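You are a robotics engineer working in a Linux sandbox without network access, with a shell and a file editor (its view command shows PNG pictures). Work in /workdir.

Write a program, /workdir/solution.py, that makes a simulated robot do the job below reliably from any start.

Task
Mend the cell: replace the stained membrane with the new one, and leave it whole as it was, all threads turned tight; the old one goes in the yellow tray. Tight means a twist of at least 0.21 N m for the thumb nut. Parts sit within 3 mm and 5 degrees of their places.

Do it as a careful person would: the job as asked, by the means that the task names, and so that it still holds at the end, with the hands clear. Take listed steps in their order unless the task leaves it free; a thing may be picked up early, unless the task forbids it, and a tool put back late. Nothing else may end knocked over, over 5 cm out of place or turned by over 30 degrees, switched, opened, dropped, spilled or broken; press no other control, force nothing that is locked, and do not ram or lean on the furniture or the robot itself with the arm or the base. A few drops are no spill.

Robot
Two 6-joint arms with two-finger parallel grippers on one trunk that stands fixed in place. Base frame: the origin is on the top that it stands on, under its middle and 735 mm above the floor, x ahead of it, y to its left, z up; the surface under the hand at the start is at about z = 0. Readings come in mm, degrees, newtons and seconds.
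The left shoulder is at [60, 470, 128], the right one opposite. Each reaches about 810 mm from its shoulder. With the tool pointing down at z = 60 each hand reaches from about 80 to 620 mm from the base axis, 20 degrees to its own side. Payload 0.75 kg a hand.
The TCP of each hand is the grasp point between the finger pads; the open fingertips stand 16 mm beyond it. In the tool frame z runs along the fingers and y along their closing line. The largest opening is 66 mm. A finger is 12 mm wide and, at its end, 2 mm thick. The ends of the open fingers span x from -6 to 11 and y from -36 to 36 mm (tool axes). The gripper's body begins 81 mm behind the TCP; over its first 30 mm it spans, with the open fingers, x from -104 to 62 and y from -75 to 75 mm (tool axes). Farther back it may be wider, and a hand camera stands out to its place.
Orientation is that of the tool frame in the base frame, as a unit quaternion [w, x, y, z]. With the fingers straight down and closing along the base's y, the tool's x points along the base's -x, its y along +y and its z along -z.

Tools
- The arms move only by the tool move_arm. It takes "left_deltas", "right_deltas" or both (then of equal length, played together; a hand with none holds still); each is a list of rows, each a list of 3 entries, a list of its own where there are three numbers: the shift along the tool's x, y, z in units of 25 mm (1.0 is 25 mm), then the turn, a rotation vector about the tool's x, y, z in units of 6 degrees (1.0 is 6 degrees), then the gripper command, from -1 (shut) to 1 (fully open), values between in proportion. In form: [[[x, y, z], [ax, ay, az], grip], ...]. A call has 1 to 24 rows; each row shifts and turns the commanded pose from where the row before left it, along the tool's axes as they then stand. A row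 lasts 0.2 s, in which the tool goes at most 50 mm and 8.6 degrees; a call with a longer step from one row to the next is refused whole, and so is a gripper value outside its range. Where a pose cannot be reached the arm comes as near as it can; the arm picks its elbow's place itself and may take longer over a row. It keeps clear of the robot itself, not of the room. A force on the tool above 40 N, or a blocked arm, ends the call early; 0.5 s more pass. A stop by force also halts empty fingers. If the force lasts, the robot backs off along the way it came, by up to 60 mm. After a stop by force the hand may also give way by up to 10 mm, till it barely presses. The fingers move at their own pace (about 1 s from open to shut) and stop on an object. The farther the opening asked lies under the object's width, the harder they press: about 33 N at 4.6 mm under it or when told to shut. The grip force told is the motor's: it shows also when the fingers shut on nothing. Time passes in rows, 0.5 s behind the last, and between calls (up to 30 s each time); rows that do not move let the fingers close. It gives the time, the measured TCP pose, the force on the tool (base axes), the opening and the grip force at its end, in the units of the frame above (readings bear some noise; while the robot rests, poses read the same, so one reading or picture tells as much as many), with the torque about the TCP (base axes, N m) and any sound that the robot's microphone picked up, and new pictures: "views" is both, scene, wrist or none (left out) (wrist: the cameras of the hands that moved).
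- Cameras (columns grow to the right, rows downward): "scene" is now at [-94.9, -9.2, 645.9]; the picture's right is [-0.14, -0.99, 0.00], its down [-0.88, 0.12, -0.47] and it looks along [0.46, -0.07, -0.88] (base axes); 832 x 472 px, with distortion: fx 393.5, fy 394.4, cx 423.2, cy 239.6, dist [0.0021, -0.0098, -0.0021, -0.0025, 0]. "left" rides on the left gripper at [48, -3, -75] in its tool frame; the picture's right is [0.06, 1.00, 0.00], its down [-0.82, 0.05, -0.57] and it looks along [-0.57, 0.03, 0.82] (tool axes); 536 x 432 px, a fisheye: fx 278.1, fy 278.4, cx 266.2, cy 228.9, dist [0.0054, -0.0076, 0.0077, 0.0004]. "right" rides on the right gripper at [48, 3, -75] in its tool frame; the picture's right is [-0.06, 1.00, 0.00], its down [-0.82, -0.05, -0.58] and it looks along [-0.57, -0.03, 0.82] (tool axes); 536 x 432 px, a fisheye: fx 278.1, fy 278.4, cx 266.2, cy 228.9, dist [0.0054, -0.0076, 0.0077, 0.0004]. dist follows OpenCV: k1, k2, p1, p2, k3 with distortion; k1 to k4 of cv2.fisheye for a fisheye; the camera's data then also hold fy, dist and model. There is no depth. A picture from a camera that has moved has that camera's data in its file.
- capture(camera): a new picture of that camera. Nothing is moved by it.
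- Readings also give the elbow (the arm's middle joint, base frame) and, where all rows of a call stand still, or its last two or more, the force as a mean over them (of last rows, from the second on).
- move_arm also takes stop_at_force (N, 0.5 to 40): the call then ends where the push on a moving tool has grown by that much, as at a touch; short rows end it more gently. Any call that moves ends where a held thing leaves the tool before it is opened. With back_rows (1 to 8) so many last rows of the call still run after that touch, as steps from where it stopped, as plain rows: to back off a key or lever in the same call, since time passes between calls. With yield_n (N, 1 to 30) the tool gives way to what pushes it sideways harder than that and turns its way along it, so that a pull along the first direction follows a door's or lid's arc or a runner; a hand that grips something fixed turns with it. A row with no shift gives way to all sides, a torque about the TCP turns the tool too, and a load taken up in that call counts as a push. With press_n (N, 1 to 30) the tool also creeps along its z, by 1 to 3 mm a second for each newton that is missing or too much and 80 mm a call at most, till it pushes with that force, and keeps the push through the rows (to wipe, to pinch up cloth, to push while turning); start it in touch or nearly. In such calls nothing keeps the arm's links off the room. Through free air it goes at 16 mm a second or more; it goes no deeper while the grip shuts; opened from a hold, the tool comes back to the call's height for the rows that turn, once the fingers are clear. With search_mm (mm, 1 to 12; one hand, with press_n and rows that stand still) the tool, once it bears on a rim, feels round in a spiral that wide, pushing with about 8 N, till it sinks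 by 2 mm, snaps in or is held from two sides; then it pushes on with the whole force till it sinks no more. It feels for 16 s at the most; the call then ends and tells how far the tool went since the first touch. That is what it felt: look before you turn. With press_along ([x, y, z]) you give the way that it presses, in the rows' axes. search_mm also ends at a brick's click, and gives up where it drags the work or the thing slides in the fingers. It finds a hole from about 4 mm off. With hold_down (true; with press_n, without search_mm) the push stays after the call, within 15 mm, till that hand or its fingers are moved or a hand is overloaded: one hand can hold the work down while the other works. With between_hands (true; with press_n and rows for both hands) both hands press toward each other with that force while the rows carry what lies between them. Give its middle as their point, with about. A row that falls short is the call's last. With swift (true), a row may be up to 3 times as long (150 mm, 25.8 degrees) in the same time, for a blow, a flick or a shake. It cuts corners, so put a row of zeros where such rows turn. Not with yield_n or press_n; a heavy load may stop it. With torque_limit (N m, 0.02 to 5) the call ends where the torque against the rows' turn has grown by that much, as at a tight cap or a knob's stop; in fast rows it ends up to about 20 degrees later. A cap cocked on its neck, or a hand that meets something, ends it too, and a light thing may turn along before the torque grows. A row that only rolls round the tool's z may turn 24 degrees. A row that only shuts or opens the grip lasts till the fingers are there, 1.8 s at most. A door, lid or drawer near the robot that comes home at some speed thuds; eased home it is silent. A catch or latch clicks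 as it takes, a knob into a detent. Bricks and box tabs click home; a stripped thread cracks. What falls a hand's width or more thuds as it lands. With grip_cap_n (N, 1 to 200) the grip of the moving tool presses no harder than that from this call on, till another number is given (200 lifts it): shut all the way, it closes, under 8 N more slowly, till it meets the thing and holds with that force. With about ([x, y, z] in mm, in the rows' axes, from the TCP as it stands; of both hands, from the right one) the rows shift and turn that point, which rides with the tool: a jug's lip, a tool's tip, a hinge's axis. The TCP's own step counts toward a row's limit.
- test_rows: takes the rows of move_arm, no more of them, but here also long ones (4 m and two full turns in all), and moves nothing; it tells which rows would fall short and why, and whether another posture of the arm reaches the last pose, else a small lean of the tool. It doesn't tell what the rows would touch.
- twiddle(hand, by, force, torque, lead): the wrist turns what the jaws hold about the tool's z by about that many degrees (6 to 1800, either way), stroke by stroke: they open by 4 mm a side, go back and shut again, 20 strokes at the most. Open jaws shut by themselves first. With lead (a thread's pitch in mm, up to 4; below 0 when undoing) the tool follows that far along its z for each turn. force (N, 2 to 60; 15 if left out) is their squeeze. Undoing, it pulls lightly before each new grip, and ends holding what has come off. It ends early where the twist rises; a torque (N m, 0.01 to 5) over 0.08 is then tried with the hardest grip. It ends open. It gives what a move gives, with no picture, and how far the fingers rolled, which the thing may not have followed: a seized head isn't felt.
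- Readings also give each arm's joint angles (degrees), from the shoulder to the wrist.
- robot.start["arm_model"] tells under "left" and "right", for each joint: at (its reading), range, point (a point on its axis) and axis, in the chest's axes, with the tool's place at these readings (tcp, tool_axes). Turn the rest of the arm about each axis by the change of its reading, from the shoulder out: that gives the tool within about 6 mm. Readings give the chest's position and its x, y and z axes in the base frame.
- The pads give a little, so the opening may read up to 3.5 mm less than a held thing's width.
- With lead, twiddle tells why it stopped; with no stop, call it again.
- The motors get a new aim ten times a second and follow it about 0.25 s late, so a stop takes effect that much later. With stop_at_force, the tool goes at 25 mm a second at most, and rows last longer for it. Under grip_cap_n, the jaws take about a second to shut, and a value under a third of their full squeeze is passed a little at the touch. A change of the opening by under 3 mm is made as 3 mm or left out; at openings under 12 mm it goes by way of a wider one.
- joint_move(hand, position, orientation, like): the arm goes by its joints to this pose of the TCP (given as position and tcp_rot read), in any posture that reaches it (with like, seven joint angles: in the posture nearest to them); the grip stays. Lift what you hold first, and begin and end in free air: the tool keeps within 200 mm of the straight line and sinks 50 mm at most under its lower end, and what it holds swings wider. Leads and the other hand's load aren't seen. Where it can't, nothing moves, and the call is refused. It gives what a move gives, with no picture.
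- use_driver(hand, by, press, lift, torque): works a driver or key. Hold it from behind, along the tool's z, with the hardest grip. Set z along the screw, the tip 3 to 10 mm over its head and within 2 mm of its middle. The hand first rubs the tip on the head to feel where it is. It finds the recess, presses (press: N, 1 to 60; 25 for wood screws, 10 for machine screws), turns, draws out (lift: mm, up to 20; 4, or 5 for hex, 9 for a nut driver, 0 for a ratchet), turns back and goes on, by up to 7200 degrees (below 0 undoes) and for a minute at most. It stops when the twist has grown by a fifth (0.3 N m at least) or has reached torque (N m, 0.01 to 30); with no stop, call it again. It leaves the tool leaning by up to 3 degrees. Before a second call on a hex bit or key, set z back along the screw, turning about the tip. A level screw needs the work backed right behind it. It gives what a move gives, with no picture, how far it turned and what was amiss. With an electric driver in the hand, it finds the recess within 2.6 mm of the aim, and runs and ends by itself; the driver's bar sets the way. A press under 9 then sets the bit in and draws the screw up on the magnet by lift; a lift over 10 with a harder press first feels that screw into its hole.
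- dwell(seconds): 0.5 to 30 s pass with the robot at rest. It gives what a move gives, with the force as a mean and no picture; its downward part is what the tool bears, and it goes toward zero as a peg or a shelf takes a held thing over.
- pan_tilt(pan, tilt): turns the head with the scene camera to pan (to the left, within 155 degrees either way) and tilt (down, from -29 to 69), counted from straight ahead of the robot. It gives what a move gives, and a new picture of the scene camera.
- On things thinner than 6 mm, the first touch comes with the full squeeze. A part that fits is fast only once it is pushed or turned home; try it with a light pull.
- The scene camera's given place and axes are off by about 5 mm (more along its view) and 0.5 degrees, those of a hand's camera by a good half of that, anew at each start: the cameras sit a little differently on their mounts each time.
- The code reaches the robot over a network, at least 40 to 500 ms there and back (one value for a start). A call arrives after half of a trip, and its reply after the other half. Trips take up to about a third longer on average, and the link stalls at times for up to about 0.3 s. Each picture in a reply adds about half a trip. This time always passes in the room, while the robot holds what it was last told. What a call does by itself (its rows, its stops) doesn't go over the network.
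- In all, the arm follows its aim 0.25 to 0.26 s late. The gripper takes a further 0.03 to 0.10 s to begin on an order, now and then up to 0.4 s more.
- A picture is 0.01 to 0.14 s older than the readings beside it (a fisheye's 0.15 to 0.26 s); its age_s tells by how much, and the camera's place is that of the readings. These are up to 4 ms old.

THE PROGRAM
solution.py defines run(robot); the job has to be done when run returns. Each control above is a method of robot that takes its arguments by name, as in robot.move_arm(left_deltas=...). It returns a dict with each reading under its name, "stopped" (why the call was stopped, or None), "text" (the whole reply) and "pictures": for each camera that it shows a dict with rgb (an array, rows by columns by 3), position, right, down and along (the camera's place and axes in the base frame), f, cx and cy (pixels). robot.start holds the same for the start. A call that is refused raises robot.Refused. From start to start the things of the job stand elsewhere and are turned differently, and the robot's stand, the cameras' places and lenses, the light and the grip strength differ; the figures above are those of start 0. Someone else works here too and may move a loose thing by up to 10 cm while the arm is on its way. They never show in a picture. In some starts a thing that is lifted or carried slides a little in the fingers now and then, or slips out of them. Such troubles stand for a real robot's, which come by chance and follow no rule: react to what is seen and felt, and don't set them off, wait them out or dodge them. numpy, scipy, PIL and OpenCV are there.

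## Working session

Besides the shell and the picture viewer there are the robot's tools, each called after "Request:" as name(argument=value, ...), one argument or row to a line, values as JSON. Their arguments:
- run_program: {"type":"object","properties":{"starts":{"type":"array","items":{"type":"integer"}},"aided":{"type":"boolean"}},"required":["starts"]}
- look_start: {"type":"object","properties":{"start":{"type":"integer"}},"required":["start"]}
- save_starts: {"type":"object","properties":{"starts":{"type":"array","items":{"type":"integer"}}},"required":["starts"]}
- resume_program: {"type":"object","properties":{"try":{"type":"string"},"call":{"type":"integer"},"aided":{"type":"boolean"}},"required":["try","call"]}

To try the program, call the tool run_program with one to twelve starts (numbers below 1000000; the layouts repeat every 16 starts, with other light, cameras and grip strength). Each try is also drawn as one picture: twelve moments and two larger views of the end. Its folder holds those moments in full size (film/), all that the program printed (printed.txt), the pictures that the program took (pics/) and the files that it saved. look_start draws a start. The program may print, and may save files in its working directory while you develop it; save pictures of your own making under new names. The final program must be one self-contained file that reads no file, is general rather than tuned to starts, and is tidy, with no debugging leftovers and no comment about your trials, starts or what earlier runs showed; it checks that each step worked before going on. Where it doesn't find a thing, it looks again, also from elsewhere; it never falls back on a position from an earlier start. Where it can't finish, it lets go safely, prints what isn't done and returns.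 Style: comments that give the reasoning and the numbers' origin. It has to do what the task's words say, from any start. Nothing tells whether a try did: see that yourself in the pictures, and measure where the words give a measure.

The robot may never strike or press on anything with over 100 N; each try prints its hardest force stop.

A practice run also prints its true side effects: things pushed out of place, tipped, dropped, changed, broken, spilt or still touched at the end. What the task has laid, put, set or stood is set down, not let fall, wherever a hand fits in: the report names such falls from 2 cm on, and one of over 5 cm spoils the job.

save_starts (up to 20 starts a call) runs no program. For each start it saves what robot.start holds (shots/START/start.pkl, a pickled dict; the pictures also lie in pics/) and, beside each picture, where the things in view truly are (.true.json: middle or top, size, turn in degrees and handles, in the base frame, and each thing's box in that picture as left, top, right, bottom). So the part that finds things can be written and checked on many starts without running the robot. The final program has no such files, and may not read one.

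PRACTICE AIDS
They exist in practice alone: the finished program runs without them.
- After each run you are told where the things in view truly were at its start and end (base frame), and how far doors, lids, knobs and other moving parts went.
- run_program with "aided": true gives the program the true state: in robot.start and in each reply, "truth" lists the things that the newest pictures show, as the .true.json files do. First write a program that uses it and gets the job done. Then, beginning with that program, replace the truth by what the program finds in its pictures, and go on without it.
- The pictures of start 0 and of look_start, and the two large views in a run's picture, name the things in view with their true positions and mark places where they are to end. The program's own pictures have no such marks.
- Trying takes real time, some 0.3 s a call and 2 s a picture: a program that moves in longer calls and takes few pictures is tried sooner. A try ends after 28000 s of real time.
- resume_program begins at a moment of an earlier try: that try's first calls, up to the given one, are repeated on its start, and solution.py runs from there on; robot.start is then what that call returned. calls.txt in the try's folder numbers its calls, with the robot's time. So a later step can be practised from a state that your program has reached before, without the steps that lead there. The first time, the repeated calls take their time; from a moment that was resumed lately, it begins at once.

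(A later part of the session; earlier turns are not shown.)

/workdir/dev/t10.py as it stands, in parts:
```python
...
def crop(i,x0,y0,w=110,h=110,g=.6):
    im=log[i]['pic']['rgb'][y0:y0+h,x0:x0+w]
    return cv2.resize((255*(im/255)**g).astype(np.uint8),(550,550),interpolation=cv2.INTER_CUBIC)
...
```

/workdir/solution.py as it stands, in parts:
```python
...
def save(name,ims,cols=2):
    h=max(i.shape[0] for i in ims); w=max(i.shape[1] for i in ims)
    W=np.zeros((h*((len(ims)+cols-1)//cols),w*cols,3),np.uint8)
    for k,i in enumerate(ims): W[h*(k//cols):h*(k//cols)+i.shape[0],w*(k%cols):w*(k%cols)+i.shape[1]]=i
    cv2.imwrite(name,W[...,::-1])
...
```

Request:
run_program(
  starts=[2013,1040,1041,1042,1043,1044,1045,1046,1047,1048,1049,1050],
  aided=true,
)

```text
start 2013: the program ran to its end; ended at 1704 s after 649 calls; force stops 0; side effects: none; picture: runs/049_start2013/film.png
truly, at the start (base frame, mm): new membrane middle [295.0, 264.0, 21.0], turned -80.0 degrees; seal frame middle [310.0, -15.0, 51.0], turned -90.0 degrees; feed spacer middle [310.0, -15.0, 57.0], turned -90.0 degrees; cover block middle [310.0, -15.0, 69.0], turned -90.0 degrees; clamp plate middle [310.0, -15.0, 81.0], turned -90.0 degrees; thumb nut middle [310.0, 37.0, 93.0], turned -90.0 degrees; thumb nut middle [310.0, -67.0, 93.0], turned -90.0 degrees; stained membrane middle [310.0, -15.0, 45.0], turned -90.0 degrees; yellow tray inside top [230.0, -250.0, 4.0], turned -90.0 degrees; tray middle [230.0, -250.0, 14.0], turned -90.0 degrees; cell leaflet middle [504.0, -15.0, 133.0], turned -90.0 degrees; membrane rest middle [295.0, 264.0, 9.0], turned -80.0 degrees; model leaflet middle [620.0, -341.0, 133.0], turned 0.0 degrees; oxygen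 stem middle [319.0, -550.0, 53.0], turned 90.0 degrees; oxygen stem middle [255.0, -550.0, 53.0], turned 90.0 degrees; oxygen stem middle [382.0, -550.0, 53.0], turned 90.0 degrees
truly, at the end (base frame, mm): new membrane middle [310.0, -15.0, 45.0], turned -90.0 degrees; seal frame middle [311.0, -14.0, 51.0], turned -90.0 degrees; feed spacer middle [311.0, -15.0, 57.0], turned -90.0 degrees; cover block middle [310.0, -16.0, 69.0], turned -90.0 degrees; clamp plate middle [310.0, -15.0, 81.0], turned -90.0 degrees; thumb nut middle [310.0, 37.0, 93.0], turned -108.0 degrees; thumb nut middle [310.0, -67.0, 93.0], turned -107.0 degrees; stained membrane middle [232.0, -245.0, 7.0], turned -90.0 degrees; yellow tray inside top [230.0, -250.0, 4.0], turned -90.0 degrees; tray middle [230.0, -250.0, 14.0], turned -90.0 degrees; membrane rest middle [295.0, 264.0, 9.0], turned -80.0 degrees; oxygen stem middle [255.0, -550.0, 53.0], turned 90.0 degrees; oxygen stem middle [319.0, -550.0, 53.0], turned 90.0 degrees; desiccant pot middle [300.0, 520.0, 10.0], turned 175.0 degrees; oxygen stem middle [382.0, -550.0, 53.0], turned 90.0 degrees; spacer tube middle [252.0, -630.0, 44.0], turned 0.0 degrees
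truly, parts that move: brown sample box right front ear turns from 90 (shut) to 0 (open) degrees: -0 at the start, -0 to -0 on the way, -0 at the end; brown sample box inner wall turns from 90 (shut) to 0 (open) degrees: 0 at the start, 0 to 0 on the way, 0 at the end
[280] s8 stopped in row 3 (left hand): the held thing left the tool.
[301] s8 drag l [228.  -9.   0.] tilt 0 -> [258. 166.]
[303] s8 the new membrane has not come free.
[316] s8 drag l [255. 160.   0.] tilt 0 -> [210. 178.]
[649] s18 The cell is mended.

start 1040: the program ran to its end; ended at 1057 s after 464 calls; force stops 7, the hardest at 50 N; side effects: none; picture: runs/049_start1040/film.png
truly, at the start (base frame, mm): new membrane middle [153.0, 152.0, 21.0], turned -56.0 degrees; seal frame middle [310.0, -65.0, 51.0], turned -90.0 degrees; feed spacer middle [310.0, -65.0, 57.0], turned -90.0 degrees; cover block middle [310.0, -65.0, 69.0], turned -90.0 degrees; clamp plate middle [310.0, -65.0, 81.0], turned -90.0 degrees; thumb nut middle [310.0, -13.0, 93.0], turned -90.0 degrees; thumb nut middle [310.0, -117.0, 93.0], turned -90.0 degrees; stained membrane middle [310.0, -65.0, 45.0], turned -90.0 degrees; yellow tray inside top [230.0, -300.0, 4.0], turned -90.0 degrees; cell leaflet middle [488.0, -63.0, 133.0], turned -89.0 degrees; tray middle [230.0, -300.0, 14.0], turned -90.0 degrees; membrane rest middle [153.0, 152.0, 9.0], turned -56.0 degrees; model leaflet middle [620.0, -391.0, 133.0], turned 0.0 degrees; box leaflet middle [620.0, 262.0, 133.0], turned -180.0 degrees
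truly, at the end (base frame, mm): new membrane middle [310.0, -65.0, 45.0], turned -90.0 degrees; seal frame middle [309.0, -65.0, 51.0], turned -90.0 degrees; feed spacer middle [102.0, -208.0, 4.0], turned -102.0 degrees; cover block middle [35.0, -119.0, 16.0], turned -101.0 degrees; clamp plate middle [34.0, -121.0, 4.0], turned -100.0 degrees; thumb nut middle [211.0, 47.0, 9.0], turned -90.0 degrees; thumb nut middle [208.0, -151.0, 9.0], turned -82.0 degrees; stained membrane middle [229.0, -294.0, 7.0], turned -90.0 degrees; yellow tray inside top [231.0, -299.0, 4.0], turned -90.0 degrees; tray middle [231.0, -299.0, 14.0], turned -90.0 degrees; desiccant pot middle [300.0, 470.0, 10.0], turned 175.0 degrees; membrane rest middle [145.0, 171.0, 9.0], turned -66.0 degrees; oxygen stem middle [255.0, -600.0, 53.0], turned 90.0 degrees; oxygen stem middle [319.0, -600.0, 53.0], turned 90.0 degrees; powder tin middle [300.0, 590.0, 10.0], turned -170.0 degrees; brown sample box right front ear middle [456.0, 415.0, 2.0], turned to -0.0 degrees (shut 90.0, open 0.0)
truly, parts that move: brown sample box right front ear turns from 90 (shut) to 0 (open) degrees: -0 at the start, -0 to -0 on the way, -0 at the end; brown sample box inner wall turns from 90 (shut) to 0 (open) degrees: 0 at the start, 0 to 0 on the way, 0 at the end; brown sample box wall top turns from 90 (shut) to 0 (open) degrees: -0 at the start, -0 to -0 on the way, -0 at the end
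[239] s7 LET GO stained membrane [ 255. -214.].
[251] s7 drag r [ 260. -155.   26.] tilt 25 -> [ 260. -155.]
[251] s7 stopped in row 13 (right hand): the force on the tool passed its limit
[259] s7 drag r [ 259. -149.   26.] tilt 24 -> [ 259. -149.]
[259] s7 stopped in row 12 (right hand): the force on the tool passed its limit
[267] s7 leaning grip [ 252. -150.   23.] tilt 20
[303] s8 LET GO new membrane [197. -21.].
[319] s8 drag r [163.  46.   3.] tilt 8 -> [144.  38.]
[363] s9 LET GO seal frame [312. -66.].
[383] s10 LET GO feed spacer [309. -64.].
[397] s10 drag r [176. -64.   5.] tilt 7 -> [142.  36.]
[399] s10 the feed spacer has not come free.
[416] s10 drag r [144.  35.   0.] tilt 0 -> [  50. -190.]
[418] s10 the feed spacer has not come free.
[430] s10 drag r [  73. -199.    0.] tilt 0 -> [  73. -199.]
[430] s10 stopped in row 7 (right hand): the force on the tool passed its limit 
[438] s10 drag r [  78. -200.    0.] tilt 0 -> [  78. -200.]
[438] s10 stopped in row 7 (right hand): the force on the tool passed its limit 
[445] s10 drag r [  84. -202.    0.] tilt 0 -> [  84. -202.]
[445] s10 stopped in row 7 (right hand): the force on the tool passed its limit 
[452] s10 drag r [  89. -203.    0.] tilt 0 -> [  89. -203.]
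[452] s10 stopped in row 7 (right hand): the force on the tool passed its limit 
[459] s10 drag r [  94. -205.    0.] tilt 0 -> [  94. -205.]
[459] s10 stopped in row 7 (right hand): the force on the tool passed its limit 
[464] s10 put on the feed spacer; put on the cover block; put on the clamp plate

start 1041: the program ran to its end; ended at 518 s after 233 calls; force stops 0; side effects: none; picture: runs/049_start1041/film.png
truly, at the start (base frame, mm): new membrane middle [93.0, 150.0, 21.0], turned -86.0 degrees; seal frame middle [260.0, 35.0, 51.0], turned -90.0 degrees; feed spacer middle [260.0, 35.0, 57.0], turned -90.0 degrees; cover block middle [260.0, 35.0, 69.0], turned -90.0 degrees; clamp plate middle [260.0, 35.0, 81.0], turned -90.0 degrees; thumb nut middle [260.0, 87.0, 93.0], turned -90.0 degrees; thumb nut middle [260.0, -17.0, 93.0], turned -90.0 degrees; stained membrane middle [260.0, 35.0, 45.0], turned -90.0 degrees; yellow tray inside top [180.0, -200.0, 4.0], turned -90.0 degrees; cell leaflet middle [454.0, 35.0, 133.0], turned -90.0 degrees; tray middle [180.0, -200.0, 14.0], turned -90.0 degrees; model leaflet middle [570.0, -291.0, 133.0], turned 0.0 degrees; membrane rest middle [93.0, 150.0, 9.0], turned -86.0 degrees; box leaflet middle [570.0, 362.0, 133.0], turned -180.0 degrees; oxygen stem middle [332.0, -500.0, 53.0], turned 90.0 degrees; oxygen stem middle [395.0, -500.0, 53.0], turned 90.0 degrees
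truly, at the end (base frame, mm): new membrane middle [93.0, 150.0, 21.0], turned -86.0 degrees; seal frame middle [260.0, 35.0, 51.0], turned -90.0 degrees; feed spacer middle [261.0, 35.0, 58.0], turned -90.0 degrees; cover block middle [78.0, -36.0, 8.0], turned -83.0 degrees; clamp plate middle [159.0, 3.0, 4.0], turned -90.0 degrees; thumb nut middle [253.0, 211.0, 9.0], turned -147.0 degrees; thumb nut middle [67.0, -137.0, 9.0], turned -90.0 degrees; stained membrane middle [260.0, 35.0, 45.0], turned -90.0 degrees; yellow tray inside top [180.0, -200.0, 4.0], turned -90.0 degrees; oxygen stem middle [205.0, -500.0, 53.0], turned 90.0 degrees; oxygen stem middle [269.0, -500.0, 53.0], turned 90.0 degrees; tray middle [180.0, -200.0, 14.0], turned -90.0 degrees; oxygen stem middle [332.0, -500.0, 53.0], turned 90.0 degrees; oxygen stem middle [395.0, -500.0, 53.0], turned 90.0 degrees; spacer tube middle [202.0, -580.0, 44.0], turned 0.0 degrees; membrane rest middle [93.0, 150.0, 9.0], turned -86.0 degrees
truly, parts that move: brown sample box right front ear turns from 90 (shut) to 0 (open) degrees: -0 at the start, -0 to -0 on the way, -0 at the end; brown sample box inner wall turns from 90 (shut) to 0 (open) degrees: 0 at the start, 0 to 0 on the way, 0 at the end
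[188] s4 LET GO cover block [184.  -1.].
[198] s4 drag r [ 81. -38.   0.] tilt 0 -> [ 81. -38.]
[198] s4 the right hand does not reach that pose.
[203] s4 drag r [ 80. -37.   0.] tilt 0 -> [ 80. -37.]
[203] s4 the right hand does not reach that pose.
[208] s4 drag r [ 81. -37.   0.] tilt 0 -> [ 81. -37.]
[208] s4 the right hand does not reach that pose.
[213] s4 drag r [ 80. -37.   0.] tilt 0 -> [ 80. -37.]
[213] s4 the right hand does not reach that pose.
[218] s4 drag r [ 81. -37.   0.] tilt 0 -> [ 81. -37.]
[218] s4 the right hand does not reach that pose.
[223] s4 drag r [ 81. -37.   0.] tilt 0 -> [ 81. -37.]
[223] s4 the right hand does not reach that pose.
[228] s4 drag r [ 80. -37.   0.] tilt 0 -> [ 80. -37.]
[228] s4 the right hand does not reach that pose.
[233] s4 take off the cover block; take off the feed spacer; take off the seal

start 1042: the program ran to its end; ended at 757 s after 348 calls; force stops 0; side effects: none; picture: runs/049_start1042/film.png
truly, at the start (base frame, mm): new membrane middle [132.0, 50.0, 21.0], turned -59.0 degrees; seal frame middle [310.0, -65.0, 51.0], turned -90.0 degrees; feed spacer middle [310.0, -65.0, 57.0], turned -90.0 degrees; cover block middle [310.0, -65.0, 69.0], turned -90.0 degrees; clamp plate middle [310.0, -65.0, 81.0], turned -90.0 degrees; thumb nut middle [310.0, -13.0, 93.0], turned -90.0 degrees; thumb nut middle [310.0, -117.0, 93.0], turned -90.0 degrees; stained membrane middle [310.0, -65.0, 45.0], turned -90.0 degrees; yellow tray inside top [230.0, -300.0, 4.0], turned -90.0 degrees; cell leaflet middle [506.0, -63.0, 133.0], turned -91.0 degrees; tray middle [230.0, -300.0, 14.0], turned -90.0 degrees; model leaflet middle [620.0, -391.0, 133.0], turned 0.0 degrees; membrane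 rest middle [132.0, 50.0, 9.0], turned -59.0 degrees; oxygen stem middle [382.0, -600.0, 53.0], turned 90.0 degrees; oxygen stem middle [319.0, -600.0, 53.0], turned 90.0 degrees; oxygen stem middle [445.0, -600.0, 53.0], turned 90.0 degrees
truly, at the end (base frame, mm): new membrane middle [252.0, -21.0, 15.0], turned -89.0 degrees; seal frame middle [205.0, -87.0, 34.0], turned -89.0 degrees; feed spacer middle [205.0, -88.0, 28.0], turned -89.0 degrees; cover block middle [205.0, -90.0, 16.0], turned -90.0 degrees; clamp plate middle [206.0, -90.0, 4.0], turned -90.0 degrees; thumb nut middle [126.0, -49.0, 9.0], turned -89.0 degrees; thumb nut middle [126.0, -131.0, 9.0], turned -87.0 degrees; stained membrane middle [227.0, -292.0, 7.0], turned -91.0 degrees; yellow tray inside top [226.0, -298.0, 4.0], turned -90.0 degrees; tray middle [226.0, -298.0, 14.0], turned -90.0 degrees; desiccant pot middle [300.0, 470.0, 10.0], turned 175.0 degrees; oxygen stem middle [255.0, -600.0, 53.0], turned 90.0 degrees; oxygen stem middle [319.0, -600.0, 53.0], turned 90.0 degrees; brown sample box right front ear middle [456.0, 415.0, 2.0], turned to -0.0 degrees (shut 90.0, open 0.0); powder tin middle [300.0, 590.0, 10.0], turned -170.0 degrees; brown sample box inner wall middle [403.0, 520.0, 2.0], turned to 0.0 degrees (shut 90.0, open 0.0)
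truly, parts that move: brown sample box right front ear turns from 90 (shut) to 0 (open) degrees: -0 at the start, -0 to -0 on the way, -0 at the end; brown sample box inner wall turns from 90 (shut) to 0 (open) degrees: 0 at the start, 0 to 0 on the way, 0 at the end
[173] s4 LET GO cover block [205. -88.].
[292] s8 LET GO new membrane [290. -44.].
[302] s8 drag r [253. -19.   4.] tilt 21 -> [253. -19.]
[302] s8 the fingers do not get down onto the new membrane.
[309] s8 drag r [254. -19.   8.] tilt 18 -> [254. -19.]
[309] s8 the fingers do not get down onto the new membrane.
[316] s8 drag r [254. -20.   8.] tilt 17 -> [254. -20.]
[316] s8 the fingers do not get down onto the new membrane.
[323] s8 drag r [254. -20.   8.] tilt 17 -> [254. -20.]
[323] s8 the fingers do not get down onto the new membrane.
[329] s8 drag r [253. -20.   7.] tilt 26 -> [253. -20.]
[329] s8 the fingers do not get down onto the new membrane.
[336] s8 drag r [253. -19.   9.] tilt 23 -> [253. -19.]
[336] s8 the fingers do not get down onto the new membrane.
[343] s8 drag r [254. -20.   8.] tilt 20 -> [254. -20.]
[343] s8 the fingers do not get down onto the new membrane.
[348] s8 put on the new membrane; put on the seal frame; put on the feed spacer

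start 1043: the program ran to its end; ended at 1599 s after 697 calls; force stops 0; side effects: none; picture: runs/049_start1043/film.png
truly, at the start (base frame, mm): new membrane middle [215.0, 335.0, 21.0], turned -109.0 degrees; seal frame middle [260.0, 85.0, 51.0], turned -90.0 degrees; feed spacer middle [260.0, 85.0, 57.0], turned -90.0 degrees; cover block middle [260.0, 85.0, 69.0], turned -90.0 degrees; clamp plate middle [260.0, 85.0, 81.0], turned -90.0 degrees; thumb nut middle [260.0, 137.0, 93.0], turned -90.0 degrees; thumb nut middle [260.0, 33.0, 93.0], turned -90.0 degrees; stained membrane middle [260.0, 85.0, 45.0], turned -90.0 degrees; yellow tray inside top [180.0, -150.0, 4.0], turned -90.0 degrees; oxygen stem middle [332.0, -450.0, 53.0], turned 90.0 degrees; oxygen stem middle [268.0, -450.0, 53.0], turned 90.0 degrees; oxygen stem middle [395.0, -450.0, 53.0], turned 90.0 degrees; oxygen stem middle [205.0, -450.0, 53.0], turned 90.0 degrees; titanium ball middle [300.0, -530.0, 49.0], turned 0.0 degrees; spacer tube middle [349.0, -530.0, 44.0], turned 0.0 degrees; spacer tube middle [251.0, -530.0, 44.0], turned 0.0 degrees
truly, at the end (base frame, mm): new membrane middle [260.0, 85.0, 45.0], turned -90.0 degrees; seal frame middle [260.0, 84.0, 51.0], turned -90.0 degrees; feed spacer middle [260.0, 84.0, 57.0], turned -90.0 degrees; cover block middle [260.0, 85.0, 69.0], turned -90.0 degrees; clamp plate middle [259.0, 85.0, 81.0], turned -90.0 degrees; thumb nut middle [260.0, 137.0, 93.0], turned -178.0 degrees; thumb nut middle [260.0, 33.0, 93.0], turned 55.0 degrees; stained membrane middle [181.0, -142.0, 7.0], turned -90.0 degrees; yellow tray inside top [180.0, -150.0, 4.0], turned -90.0 degrees; oxygen stem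 middle [205.0, -450.0, 53.0], turned 90.0 degrees; oxygen stem middle [268.0, -450.0, 53.0], turned 90.0 degrees; membrane rest middle [215.0, 335.0, 9.0], turned -109.0 degrees; oxygen stem middle [332.0, -450.0, 53.0], turned 90.0 degrees; spacer tube middle [202.0, -530.0, 44.0], turned 0.0 degrees; oxygen stem middle [395.0, -450.0, 53.0], turned 90.0 degrees; spacer tube middle [251.0, -530.0, 44.0], turned 0.0 degrees
truly, parts that move: brown sample box right front ear turns from 90 (shut) to 0 (open) degrees: -0 at the start, -0 to -0 on the way, -0 at the end
[176] s4 LET GO cover block [ 70. 148.].
[188] s4 leaning grip [111. 140.   6.] tilt 12
[194] s4 stopped in row 6 (left hand): the held thing left the tool.
[206] s4 leaning grip [110. 141.   6.] tilt 12
[234] s5 LET GO feed spacer [184. 113.].
[247] s5 drag l [197.  93.   0.] tilt 0 -> [150.  68.]
[281] s6 LET GO seal frame [159. 122.].
[296] s6 drag l [171. 102.   0.] tilt 0 -> [142.  58.]
[334] s7 LET GO stained membrane [159.  66.].
[394] s8 stopped in row 5 (left hand): the held thing left the tool.
[697] s18 The cell is mended.

start 1044: the program ran to its end; ended at 793 s after 338 calls; force stops 2, the hardest at 47 N; side effects: none; picture: runs/049_start1044/film.png
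truly, at the start (base frame, mm): new membrane middle [223.0, 315.0, 21.0], turned -102.0 degrees; seal frame middle [310.0, 35.0, 51.0], turned -90.0 degrees; feed spacer middle [310.0, 35.0, 57.0], turned -90.0 degrees; cover block middle [310.0, 35.0, 69.0], turned -90.0 degrees; clamp plate middle [310.0, 35.0, 81.0], turned -90.0 degrees; thumb nut middle [310.0, 87.0, 93.0], turned -90.0 degrees; thumb nut middle [310.0, -17.0, 93.0], turned -90.0 degrees; stained membrane middle [310.0, 35.0, 45.0], turned -90.0 degrees; yellow tray inside top [230.0, -200.0, 4.0], turned -90.0 degrees; tray middle [230.0, -200.0, 14.0], turned -90.0 degrees; cell leaflet middle [504.0, 35.0, 133.0], turned -90.0 degrees; membrane rest middle [223.0, 315.0, 9.0], turned -102.0 degrees; model leaflet middle [620.0, -291.0, 133.0], turned 0.0 degrees; box leaflet middle [620.0, 361.0, 133.0], turned -180.0 degrees; oxygen stem middle [318.0, -500.0, 53.0], turned 90.0 degrees; oxygen stem middle [382.0, -500.0, 53.0], turned 90.0 degrees
truly, at the end (base frame, mm): new membrane middle [223.0, 315.0, 21.0], turned -102.0 degrees; seal frame middle [310.0, 35.0, 51.0], turned -90.0 degrees; feed spacer middle [133.0, 278.0, 4.0], turned -53.0 degrees; cover block middle [128.0, 112.0, 16.0], turned -82.0 degrees; clamp plate middle [131.0, 115.0, 4.0], turned -82.0 degrees; thumb nut middle [301.0, 209.0, 9.0], turned -148.0 degrees; thumb nut middle [211.0, -75.0, 9.0], turned -83.0 degrees; stained membrane middle [310.0, 35.0, 45.0], turned -90.0 degrees; yellow tray inside top [230.0, -200.0, 4.0], turned -90.0 degrees; membrane rest middle [223.0, 315.0, 9.0], turned -102.0 degrees; oxygen stem middle [255.0, -500.0, 53.0], turned 90.0 degrees; oxygen stem middle [318.0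, -500.0, 53.0], turned 90.0 degrees; tray middle [230.0, -200.0, 14.0], turned -90.0 degrees; oxygen stem middle [382.0, -500.0, 53.0], turned 90.0 degrees; spacer tube middle [252.0, -580.0, 44.0], turned 0.0 degrees; spacer tube middle [301.0, -580.0, 44.0], turned 0.0 degrees
truly, parts that move: brown sample box right front ear turns from 90 (shut) to 0 (open) degrees: -0 at the start, -0 to -0 on the way, -0 at the end; brown sample box inner wall turns from 90 (shut) to 0 (open) degrees: 0 at the start, 0 to 0 on the way, 0 at the end
[168] s3 LET GO clamp plate [235.  68.].
[183] s3 drag l [209.  57.   0.] tilt 0 -> [126. 114.]
[218] s4 LET GO cover block [228.  90.].
[266] s5 LET GO feed spacer [132. 112.].
[281] s5 drag l [210.  99.   0.] tilt 0 -> [204. 186.]
[283] s5 the feed spacer has not come free.
[297] s5 drag l [196. 183.   0.] tilt 0 -> [122. 264.]
[299] s5 the feed spacer has not come free.
[311] s5 drag l [121. 271.   0.] tilt 0 -> [121. 271.]
[311] s5 stopped in row 6 (left hand): the force on the tool passed its limit a
[316] s5 drag l [125. 275.   0.] tilt 0 -> [125. 275.]
[316] s5 the left hand does not reach that pose.
[323] s5 drag l [125. 274.   0.] tilt 0 -> [125. 274.]
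[323] s5 stopped in row 6 (left hand): the force on the tool passed its limit a
[328] s5 drag l [128. 278.   0.] tilt 0 -> [128. 278.]
[328] s5 the left hand does not reach that pose.
[333] s5 drag l [128. 278.   0.] tilt 0 -> [128. 278.]
[333] s5 the left hand does not reach that pose.
[338] s5 take off the feed spacer; take off the seal frame; lay the stained mem

start 1045: the program ran to its end; ended at 1415 s after 606 calls; force stops 0; side effects: none; picture: runs/049_start1045/film.png
truly, at the start (base frame, mm): new membrane middle [84.0, 194.0, 21.0], turned -127.0 degrees; seal frame middle [260.0, -15.0, 51.0], turned -90.0 degrees; feed spacer middle [260.0, -15.0, 57.0], turned -90.0 degrees; cover block middle [260.0, -15.0, 69.0], turned -90.0 degrees; clamp plate middle [260.0, -15.0, 81.0], turned -90.0 degrees; thumb nut middle [260.0, 37.0, 93.0], turned -90.0 degrees; thumb nut middle [260.0, -67.0, 93.0], turned -90.0 degrees; stained membrane middle [260.0, -15.0, 45.0], turned -90.0 degrees; yellow tray inside top [180.0, -250.0, 4.0], turned -90.0 degrees; cell leaflet middle [424.0, -14.0, 133.0], turned -92.0 degrees; tray middle [180.0, -250.0, 14.0], turned -90.0 degrees; model leaflet middle [570.0, -341.0, 133.0], turned 0.0 degrees; membrane rest middle [84.0, 194.0, 9.0], turned -127.0 degrees; oxygen stem middle [332.0, -550.0, 53.0], turned 90.0 degrees; oxygen stem middle [269.0, -550.0, 53.0], turned 90.0 degrees; oxygen stem middle [395.0, -550.0, 53.0], turned 90.0 degrees
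truly, at the end (base frame, mm): new membrane middle [260.0, -15.0, 45.0], turned -90.0 degrees; seal frame middle [260.0, -15.0, 51.0], turned -90.0 degrees; feed spacer middle [260.0, -16.0, 57.0], turned -90.0 degrees; cover block middle [260.0, -16.0, 69.0], turned -90.0 degrees; clamp plate middle [260.0, -16.0, 81.0], turned -90.0 degrees; thumb nut middle [260.0, 37.0, 93.0], turned -170.0 degrees; thumb nut middle [59.0, -90.0, 9.0], turned -141.0 degrees; stained membrane middle [173.0, -281.0, 7.0], turned -83.0 degrees; yellow tray inside top [174.0, -284.0, 4.0], turned -83.0 degrees; tray middle [174.0, -284.0, 14.0], turned -83.0 degrees; oxygen stem middle [205.0, -550.0, 53.0], turned 90.0 degrees; oxygen stem middle [269.0, -550.0, 53.0], turned 90.0 degrees; membrane rest middle [84.0, 194.0, 9.0], turned -127.0 degrees; desiccant pot middle [250.0, 520.0, 10.0], turned 175.0 degrees; oxygen stem middle [332.0, -550.0, 53.0], turned 90.0 degrees; oxygen stem middle [395.0, -550.0, 53.0], turned 90.0 degrees
truly, parts that move: brown sample box right front ear turns from 90 (shut) to 0 (open) degrees: -0 at the start, -0 to -0 on the way, -0 at the end; brown sample box inner wall turns from 90 (shut) to 0 (open) degrees: 0 at the start, 0 to 0 on the way, 0 at the end; brown sample box wall top turns from 90 (shut) to 0 (open) degrees: -0 at the start, -0 to -0 on the way, -0 at the end
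[206] s5 LET GO feed spacer [161. -16.].
[251] s6 LET GO seal frame [160. -10.].
[295] s7 LET GO stained membrane [ 223. -114.].
[311] s7 drag r [203. -75.  15.] tilt 39 -> [  50. -154.]
[354] s8 LET GO new membrane [259. -16.].
[437] s11 regrip cover block 1
[442] s11 regrip cover block 2
[564] s14 drag r [ 59. -89.   0.] tilt 0 -> [ 59. -89.]
[564] s14 the right hand does not reach that pose.
[570] s14 drag r [ 60. -89.   0.] tilt 0 -> [ 60. -89.]
[570] s14 the right hand does not reach that pose.
[575] s14 drag r [ 60. -89.   0.] tilt 0 -> [ 60. -89.]
[575] s14 the right hand does not reach that pose.
[580] s14 drag r [ 60. -89.   0.] tilt 0 -> [ 60. -89.]
[580] s14 the right hand does not reach that pose.
[586] s14 drag r [ 60. -89.   0.] tilt 0 -> [ 60. -89.]
[586] s14 the right hand does not reach that pose.
[591] s14 drag r [ 59. -89.   0.] tilt 0 -> [ 59. -89.]
[591] s14 the right hand does not reach that pose.
[596] s14 drag r [ 59. -89.   0.] tilt 0 -> [ 59. -89.]
[596] s14 the right hand does not reach that pose.
[601] s14 drag r [ 59. -89.   0.] tilt 0 -> [ 59. -89.]
[601] s14 the right hand does not reach that pose.
[606] s14 screw on the second thumb nut; tighten the first thumb nut; tighten th

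start 1046: the program ran to its end; ended at 2012 s after 744 calls; force stops 0; side effects: none; picture: runs/049_start1046/film.png
truly, at the start (base frame, mm): new membrane middle [246.0, 262.0, 21.0], turned -94.0 degrees; seal frame middle [310.0, 35.0, 51.0], turned -90.0 degrees; feed spacer middle [310.0, 35.0, 57.0], turned -90.0 degrees; cover block middle [310.0, 35.0, 69.0], turned -90.0 degrees; clamp plate middle [310.0, 35.0, 81.0], turned -90.0 degrees; thumb nut middle [310.0, 87.0, 93.0], turned -90.0 degrees; thumb nut middle [310.0, -17.0, 93.0], turned -90.0 degrees; stained membrane middle [310.0, 35.0, 45.0], turned -90.0 degrees; yellow tray inside top [230.0, -200.0, 4.0], turned -90.0 degrees; cell leaflet middle [481.0, 36.0, 133.0], turned -92.0 degrees; membrane rest middle [246.0, 262.0, 9.0], turned -94.0 degrees; tray middle [230.0, -200.0, 14.0], turned -90.0 degrees; model leaflet middle [620.0, -291.0, 133.0], turned 0.0 degrees; box leaflet middle [620.0, 361.0, 133.0], turned -180.0 degrees
truly, at the end (base frame, mm): new membrane middle [310.0, 35.0, 45.0], turned -90.0 degrees; seal frame middle [309.0, 36.0, 51.0], turned -90.0 degrees; feed spacer middle [310.0, 36.0, 57.0], turned -90.0 degrees; cover block middle [310.0, 36.0, 69.0], turned -90.0 degrees; clamp plate middle [310.0, 35.0, 81.0], turned -90.0 degrees; thumb nut middle [310.0, 87.0, 93.0], turned 165.0 degrees; thumb nut middle [310.0, -17.0, 93.0], turned 126.0 degrees; stained membrane middle [231.0, -196.0, 7.0], turned -90.0 degrees; yellow tray inside top [230.0, -200.0, 4.0], turned -90.0 degrees; oxygen stem middle [255.0, -500.0, 53.0], turned 90.0 degrees; membrane rest middle [246.0, 262.0, 9.0], turned -94.0 degrees; oxygen stem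 middle [318.0, -500.0, 53.0], turned 90.0 degrees; tray middle [230.0, -200.0, 14.0], turned -90.0 degrees; oxygen stem middle [382.0, -500.0, 53.0], turned 90.0 degrees; spacer tube middle [252.0, -580.0, 44.0], turned 0.0 degrees; spacer tube middle [301.0, -580.0, 44.0], turned 0.0 degrees
truly, parts that move: brown sample box right front ear turns from 90 (shut) to 0 (open) degrees: -0 at the start, -0 to -0 on the way, -0 at the end; brown sample box inner wall turns from 90 (shut) to 0 (open) degrees: 0 at the start, 0 to 0 on the way, 0 at the end
[167] s3 the fingers do not get down beside the clamp plate.
[186] s3 LET GO clamp plate [143. 128.].
[231] s4 LET GO cover block [ 83. 175.].
[243] s4 leaning grip [110. 171.   9.] tilt 17
[275] s5 LET GO feed spacer [176. 154.].
[289] s5 drag l [195. 133.   0.] tilt 0 -> [180.  98.]
[355] s7 LET GO stained membrane [198.  38.].
[370] s7 drag r [234.  34.   0.] tilt 0 -> [200.  38.]
[446] s9 stopped in row 8 (left hand): the held thing left the tool.
[744] s18 The cell is mended.

start 1047: the simulator could not run this start; take another

start 1048: the program ran to its end; ended at 1775 s after 716 calls; force stops 0; side effects: none; picture: runs/049_start1048/film.png
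truly, at the start (base frame, mm): new membrane middle [185.0, 268.0, 21.0], turned -68.0 degrees; seal frame middle [310.0, 35.0, 51.0], turned -90.0 degrees; feed spacer middle [310.0, 35.0, 57.0], turned -90.0 degrees; cover block middle [310.0, 35.0, 69.0], turned -90.0 degrees; clamp plate middle [310.0, 35.0, 81.0], turned -90.0 degrees; thumb nut middle [310.0, 87.0, 93.0], turned -90.0 degrees; thumb nut middle [310.0, -17.0, 93.0], turned -90.0 degrees; stained membrane middle [310.0, 35.0, 45.0], turned -90.0 degrees; yellow tray inside top [230.0, -200.0, 4.0], turned -90.0 degrees; cell leaflet middle [504.0, 35.0, 133.0], turned -90.0 degrees; tray middle [230.0, -200.0, 14.0], turned -90.0 degrees; membrane rest middle [185.0, 268.0, 9.0], turned -68.0 degrees; model leaflet middle [620.0, -291.0, 133.0], turned 0.0 degrees; box leaflet middle [620.0, 362.0, 133.0], turned -180.0 degrees; oxygen stem middle [319.0, -500.0, 53.0], turned 90.0 degrees; oxygen stem middle [382.0, -500.0, 53.0], turned 90.0 degrees
truly, at the end (base frame, mm): new membrane middle [310.0, 36.0, 45.0], turned -90.0 degrees; seal frame middle [309.0, 36.0, 51.0], turned -90.0 degrees; feed spacer middle [310.0, 34.0, 57.0], turned -90.0 degrees; cover block middle [309.0, 35.0, 69.0], turned -90.0 degrees; clamp plate middle [309.0, 35.0, 81.0], turned -90.0 degrees; thumb nut middle [310.0, 87.0, 93.0], turned 98.0 degrees; thumb nut middle [310.0, -17.0, 93.0], turned 146.0 degrees; stained membrane middle [231.0, -196.0, 7.0], turned -90.0 degrees; yellow tray inside top [230.0, -200.0, 4.0], turned -90.0 degrees; oxygen stem middle [255.0, -500.0, 53.0], turned 90.0 degrees; membrane rest middle [185.0, 268.0, 9.0], turned -68.0 degrees; oxygen stem middle [319.0, -500.0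, 53.0], turned 90.0 degrees; tray middle [230.0, -200.0, 14.0], turned -90.0 degrees; oxygen stem middle [382.0, -500.0, 53.0], turned 90.0 degrees; spacer tube middle [252.0, -580.0, 44.0], turned 0.0 degrees; spacer tube middle [301.0, -580.0, 44.0], turned 0.0 degrees
truly, parts that move: brown sample box right front ear turns from 90 (shut) to 0 (open) degrees: -0 at the start, -0 to -0 on the way, -0 at the end; brown sample box inner wall turns from 90 (shut) to 0 (open) degrees: 0 at the start, 0 to 0 on the way, 0 at the end
[167] s3 LET GO clamp plate [308. 222.].
[256] s6 LET GO seal frame [240. 217.].
[271] s6 drag l [250. 136.   0.] tilt 0 -> [110. 128.]
[330] s7 LET GO stained membrane [211. -88.].
[344] s7 drag r [221.  12.   0.] tilt 0 -> [162.  50.]
[393] s8 LET GO new membrane [311.  37.].
[556] s13 drag l [ 80. 171.   0.] tilt 0 -> [200. 152.]
[716] s18 The cell is mended.

start 1049: the program ran to its end; ended at 628 s after 258 calls; force stops 4, the hardest at 41 N; side effects: mc scrap was pushed out of place; picture: runs/049_start1049/film.png
truly, at the start (base frame, mm): new membrane middle [305.0, 329.0, 21.0], turned -112.0 degrees; seal frame middle [310.0, 35.0, 51.0], turned -90.0 degrees; feed spacer middle [310.0, 35.0, 57.0], turned -90.0 degrees; cover block middle [310.0, 35.0, 69.0], turned -90.0 degrees; clamp plate middle [310.0, 35.0, 81.0], turned -90.0 degrees; thumb nut middle [310.0, 87.0, 93.0], turned -90.0 degrees; thumb nut middle [310.0, -17.0, 93.0], turned -90.0 degrees; stained membrane middle [310.0, 35.0, 45.0], turned -90.0 degrees; yellow tray inside top [197.0, 75.0, 4.0], turned -94.0 degrees; cell leaflet middle [504.0, 35.0, 133.0], turned -90.0 degrees; tray middle [197.0, 75.0, 14.0],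 turned -94.0 degrees; membrane rest middle [305.0, 329.0, 9.0], turned -112.0 degrees; box leaflet middle [620.0, 362.0, 133.0], turned -180.0 degrees; brown sample box right front ear middle [456.0, 515.0, 2.0], turned to -0.0 degrees (shut 90.0, open 0.0); desiccant pot middle [300.0, 570.0, 10.0], turned 175.0 degrees
truly, at the end (base frame, mm): new membrane middle [305.0, 329.0, 21.0], turned -112.0 degrees; seal frame middle [310.0, 35.0, 51.0], turned -90.0 degrees; feed spacer middle [310.0, 35.0, 57.0], turned -90.0 degrees; cover block middle [310.0, 35.0, 69.0], turned -90.0 degrees; clamp plate middle [250.0, -228.0, 21.0], turned -27.0 degrees; thumb nut middle [311.0, 213.0, 9.0], turned -144.0 degrees; thumb nut middle [307.0, -304.0, 9.0], turned -150.0 degrees; stained membrane middle [310.0, 35.0, 45.0], turned -90.0 degrees; yellow tray inside top [235.0, -218.0, 4.0], turned -53.0 degrees; oxygen stem middle [255.0, -500.0, 53.0], turned 90.0 degrees; oxygen stem middle [319.0, -500.0, 53.0], turned 90.0 degrees; tray middle [235.0, -218.0, 14.0], turned -53.0 degrees; membrane rest middle [305.0, 329.0, 9.0], turned -112.0 degrees; oxygen stem middle [382.0, -500.0, 53.0], turned 90.0 degrees; spacer tube middle [252.0, -580.0, 44.0], turned 0.0 degrees; spacer tube middle [301.0, -580.0, 44.0], turned 0.0 degrees
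truly, parts that move: brown sample box right front ear turns from 90 (shut) to 0 (open) degrees: -0 at the start, -0 to -0 on the way, -0 at the end; brown sample box inner wall turns from 90 (shut) to 0 (open) degrees: 0 at the start, 0 to 0 on the way, 0 at the end
[172] s3 LET GO clamp plate [231.  72.].
[193] s3 drag r [201.  52.  19.] tilt 13 -> [201.  52.]
[193] s3 stopped in row 6 (right hand): the force on the tool passed its limit 
[198] s3 the clamp plate is not where it was.
[213] s3 drag r [266. -95.  19.] tilt 15 -> [266. -95.]
[213] s3 stopped in row 8 (right hand): the force on the tool passed its limit 
[217] s3 the clamp plate is not where it was.
[233] s3 the clamp plate is not where it was.
[245] s3 drag r [ 232. -240.   15.] tilt 13 -> [ 232. -240.]
[245] s3 stopped in row 8 (right hand): the force on the tool passed its limit 
[253] s3 drag r [ 236. -236.   14.] tilt 13 -> [ 236. -236.]
[253] s3 stopped in row 9 (right hand): the force on the tool passed its limit 
[258] s3 take off the clamp plate; take off the cover block; take off the feed

start 1050: the program ran to its end; ended at 453 s after 211 calls; force stops 0; side effects: none; picture: runs/049_start1050/film.png
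truly, at the start (base frame, mm): new membrane middle [117.0, 100.0, 21.0], turned -81.0 degrees; seal frame middle [310.0, -65.0, 51.0], turned -90.0 degrees; feed spacer middle [310.0, -65.0, 57.0], turned -90.0 degrees; cover block middle [310.0, -65.0, 69.0], turned -90.0 degrees; clamp plate middle [310.0, -65.0, 81.0], turned -90.0 degrees; thumb nut middle [310.0, -13.0, 93.0], turned -90.0 degrees; thumb nut middle [310.0, -117.0, 93.0], turned -90.0 degrees; stained membrane middle [310.0, -65.0, 45.0], turned -90.0 degrees; yellow tray inside top [230.0, -300.0, 4.0], turned -90.0 degrees; brown sample box inner wall middle [403.0, 520.0, 2.0], turned to 0.0 degrees (shut 90.0, open 0.0); brown sample box wall top middle [430.0, 520.0, 2.0], turned to -0.0 degrees (shut 90.0, open 0.0); desiccant pot middle [300.0, 470.0, 10.0], turned 175.0 degrees; brown sample box front wall middle [457.0, 520.0, 2.0], turned to -0.0 degrees (shut 90.0, open 0.0); tray middle [230.0, -300.0, 14.0], turned -90.0 degrees; brown sample box right front ear middle [456.0, 415.0, 2.0], turned to -0.0 degrees (shut 90.0, open 0.0); powder tin middle [300.0, 590.0, 10.0], turned -170.0 degrees
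truly, at the end (base frame, mm): new membrane middle [117.0, 100.0, 21.0], turned -81.0 degrees; seal frame middle [310.0, -65.0, 51.0], turned -90.0 degrees; feed spacer middle [310.0, -65.0, 58.0], turned -90.0 degrees; cover block middle [90.0, -216.0, 13.0], turned -70.0 degrees; clamp plate middle [50.0, -237.0, 4.0], turned -70.0 degrees; thumb nut middle [204.0, -177.0, 9.0], turned -80.0 degrees; thumb nut middle [126.0, -184.0, 9.0], turned -82.0 degrees; stained membrane middle [310.0, -65.0, 45.0], turned -90.0 degrees; tray middle [230.0, -300.0, 14.0], turned -90.0 degrees; desiccant pot middle [300.0, 470.0, 10.0], turned 175.0 degrees; membrane rest middle [117.0, 100.0, 9.0], turned -81.0 degrees; powder tin middle [300.0, 590.0, 10.0], turned -170.0 degrees; brown sample box right front ear middle [456.0, 415.0, 2.0], turned to -0.0 degrees (shut 90.0, open 0.0); brown sample box inner wall middle [403.0, 520.0, 2.0], turned to 0.0 degrees (shut 90.0, open 0.0); brown sample box wall top middle [430.0, 520.0, 2.0], turned to -0.0 degrees (shut 90.0, open 0.0); brown sample box front wall middle [457.0, 520.0, 2.0], turned to -0.0 degrees (shut 90.0, open 0.0)
truly, parts that move: brown sample box inner wall turns from 90 (shut) to 0 (open) degrees: 0 at the start, 0 to 0 on the way, 0 at the end; brown sample box wall top turns from 90 (shut) to 0 (open) degrees: -0 at the start, -0 to -0 on the way, -0 at the end; brown sample box front wall turns from 90 (shut) to 0 (open) degrees: -0 at the start, -0 to -0 on the way, -0 at the end; brown sample box right front ear turns from 90 (shut) to 0 (open) degrees: -0 at the start, -0 to -0 on the way, -0 at the end
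[149] s3 LET GO clamp plate [179. -83.].
[163] s3 drag r [233. -76.   7.] tilt 6 -> [204. -42.]
[200] s4 LET GO cover block [  55. -239.].
[211] s4 drag r [  93. -217.    5.] tilt 11 -> [  93. -217.]
EXC  File "solution.py", line 1378, in drag
    *stations, goal = (S @ inv(thing.T) @ G for S in way)
    ^^^^^^^^^^^^^^^
  File "solution.py", line 1378, in <genexpr>
    *stations, goal = (S @ inv(thing.T) @ G for S in way)
                       ~~^~~~~~~~~~~~~~
ValueError: matmul: Input operand 0 does not have enough dimensions (has 0, gufunc core with signature (n?,k),(k,m?)->(n?,m?) requires 1)
```

```bash
cd /workdir; cp dev/solution_047.py solution.py; cat > dev/endv.py <<'E'
import sys,glob
from PIL import Image, ImageDraw
out=sys.argv[1]; ims=[]
for a in sys.argv[2:]:
    run,_,k=a.partition(':')
    if k.startswith('p'):
        f=glob.glob(f'runs/{run}/pics/{k[1:]}_*.png')[0]; i=Image.open(f).convert('RGB')
        if 'scene' in f: i=i.crop((170,40,700,400))
    else:
        f=sorted(glob.glob(f'runs/{run}/film/*.png'))[int(k or -1)]; i=Image.open(f).convert('RGB'); i=i.crop((170,40,700,400))
    i=i.resize((530,int(530*i.height/i.width))); ImageDraw.Draw(i).text((4,4),a+' '+f.split('/')[-1],fill=(255,0,255)); ims.append(i)
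h=max(i.height for i in ims); W=Image.new('RGB',(530*3,h*((len(ims)+2)//3)))
for k,i in enumerate(ims): W.paste(i,(530*(k%3),h*(k//3)))
W.save(out)
E
python3 dev/endv.py dev/m.png 049_start1040 049_start1041 049_start1042 049_start1044 049_start1045 049_start1049 049_start1050 049_start1049:0 049_start1049:7; grep -h "STOPPED\|TEXT" runs/049_start1040/log.txt runs/049_start1044/log.txt runs/049_start1041/log.txt runs/049_start1049/log.txt| cut -c1-260 | awk '!s[substr($0,12,60)]++' | head -24
```

```text
[251 524] STOPPED stopped in row 13 (right hand): the force on the tool passed its limit at 43 N (the readings are from after the stop); the commanded pose is now the measured one
[259 544] STOPPED stopped in row 12 (right hand): the force on the tool passed its limit at 40 N (the readings are from after the stop); the commanded pose is now the measured one
[383 815] TEXT heard: thud
[430 968] STOPPED stopped in row 7 (right hand): the force on the tool passed its limit at 45 N (the readings are from after the stop); the commanded pose is now the measured one
[445 1009] STOPPED stopped in row 7 (right hand): the force on the tool passed its limit at 46 N (the readings are from after the stop); the commanded pose is now the measured one
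[311 724] STOPPED stopped in row 6 (left hand): the force on the tool passed its limit at 47 N (the readings are from after the stop); the commanded pose is now the measured one
[316 738] TEXT left hand out of reach, approached as far as the arm can: row 7 (row 7: the arm would meet the robot's body; short by 5.0 mm and 0.0 degrees)
[198 434] TEXT right hand out of reach, approached as far as the arm can: row 4 (row 4: the arm would meet the robot's body; short by 19.0 mm and 0.0 degrees)
[193 422] STOPPED stopped in row 6 (right hand): the force on the tool passed its limit at 41 N (the readings are from after the stop); the commanded pose is now the measured one
[213 484] STOPPED stopped in row 8 (right hand): the force on the tool passed its limit at 40 N (the readings are from after the stop); the commanded pose is now the measured one
[253 617] STOPPED stopped in row 9 (right hand): the force on the tool passed its limit at 40 N (the readings are from after the stop); the commanded pose is now the measured one
```

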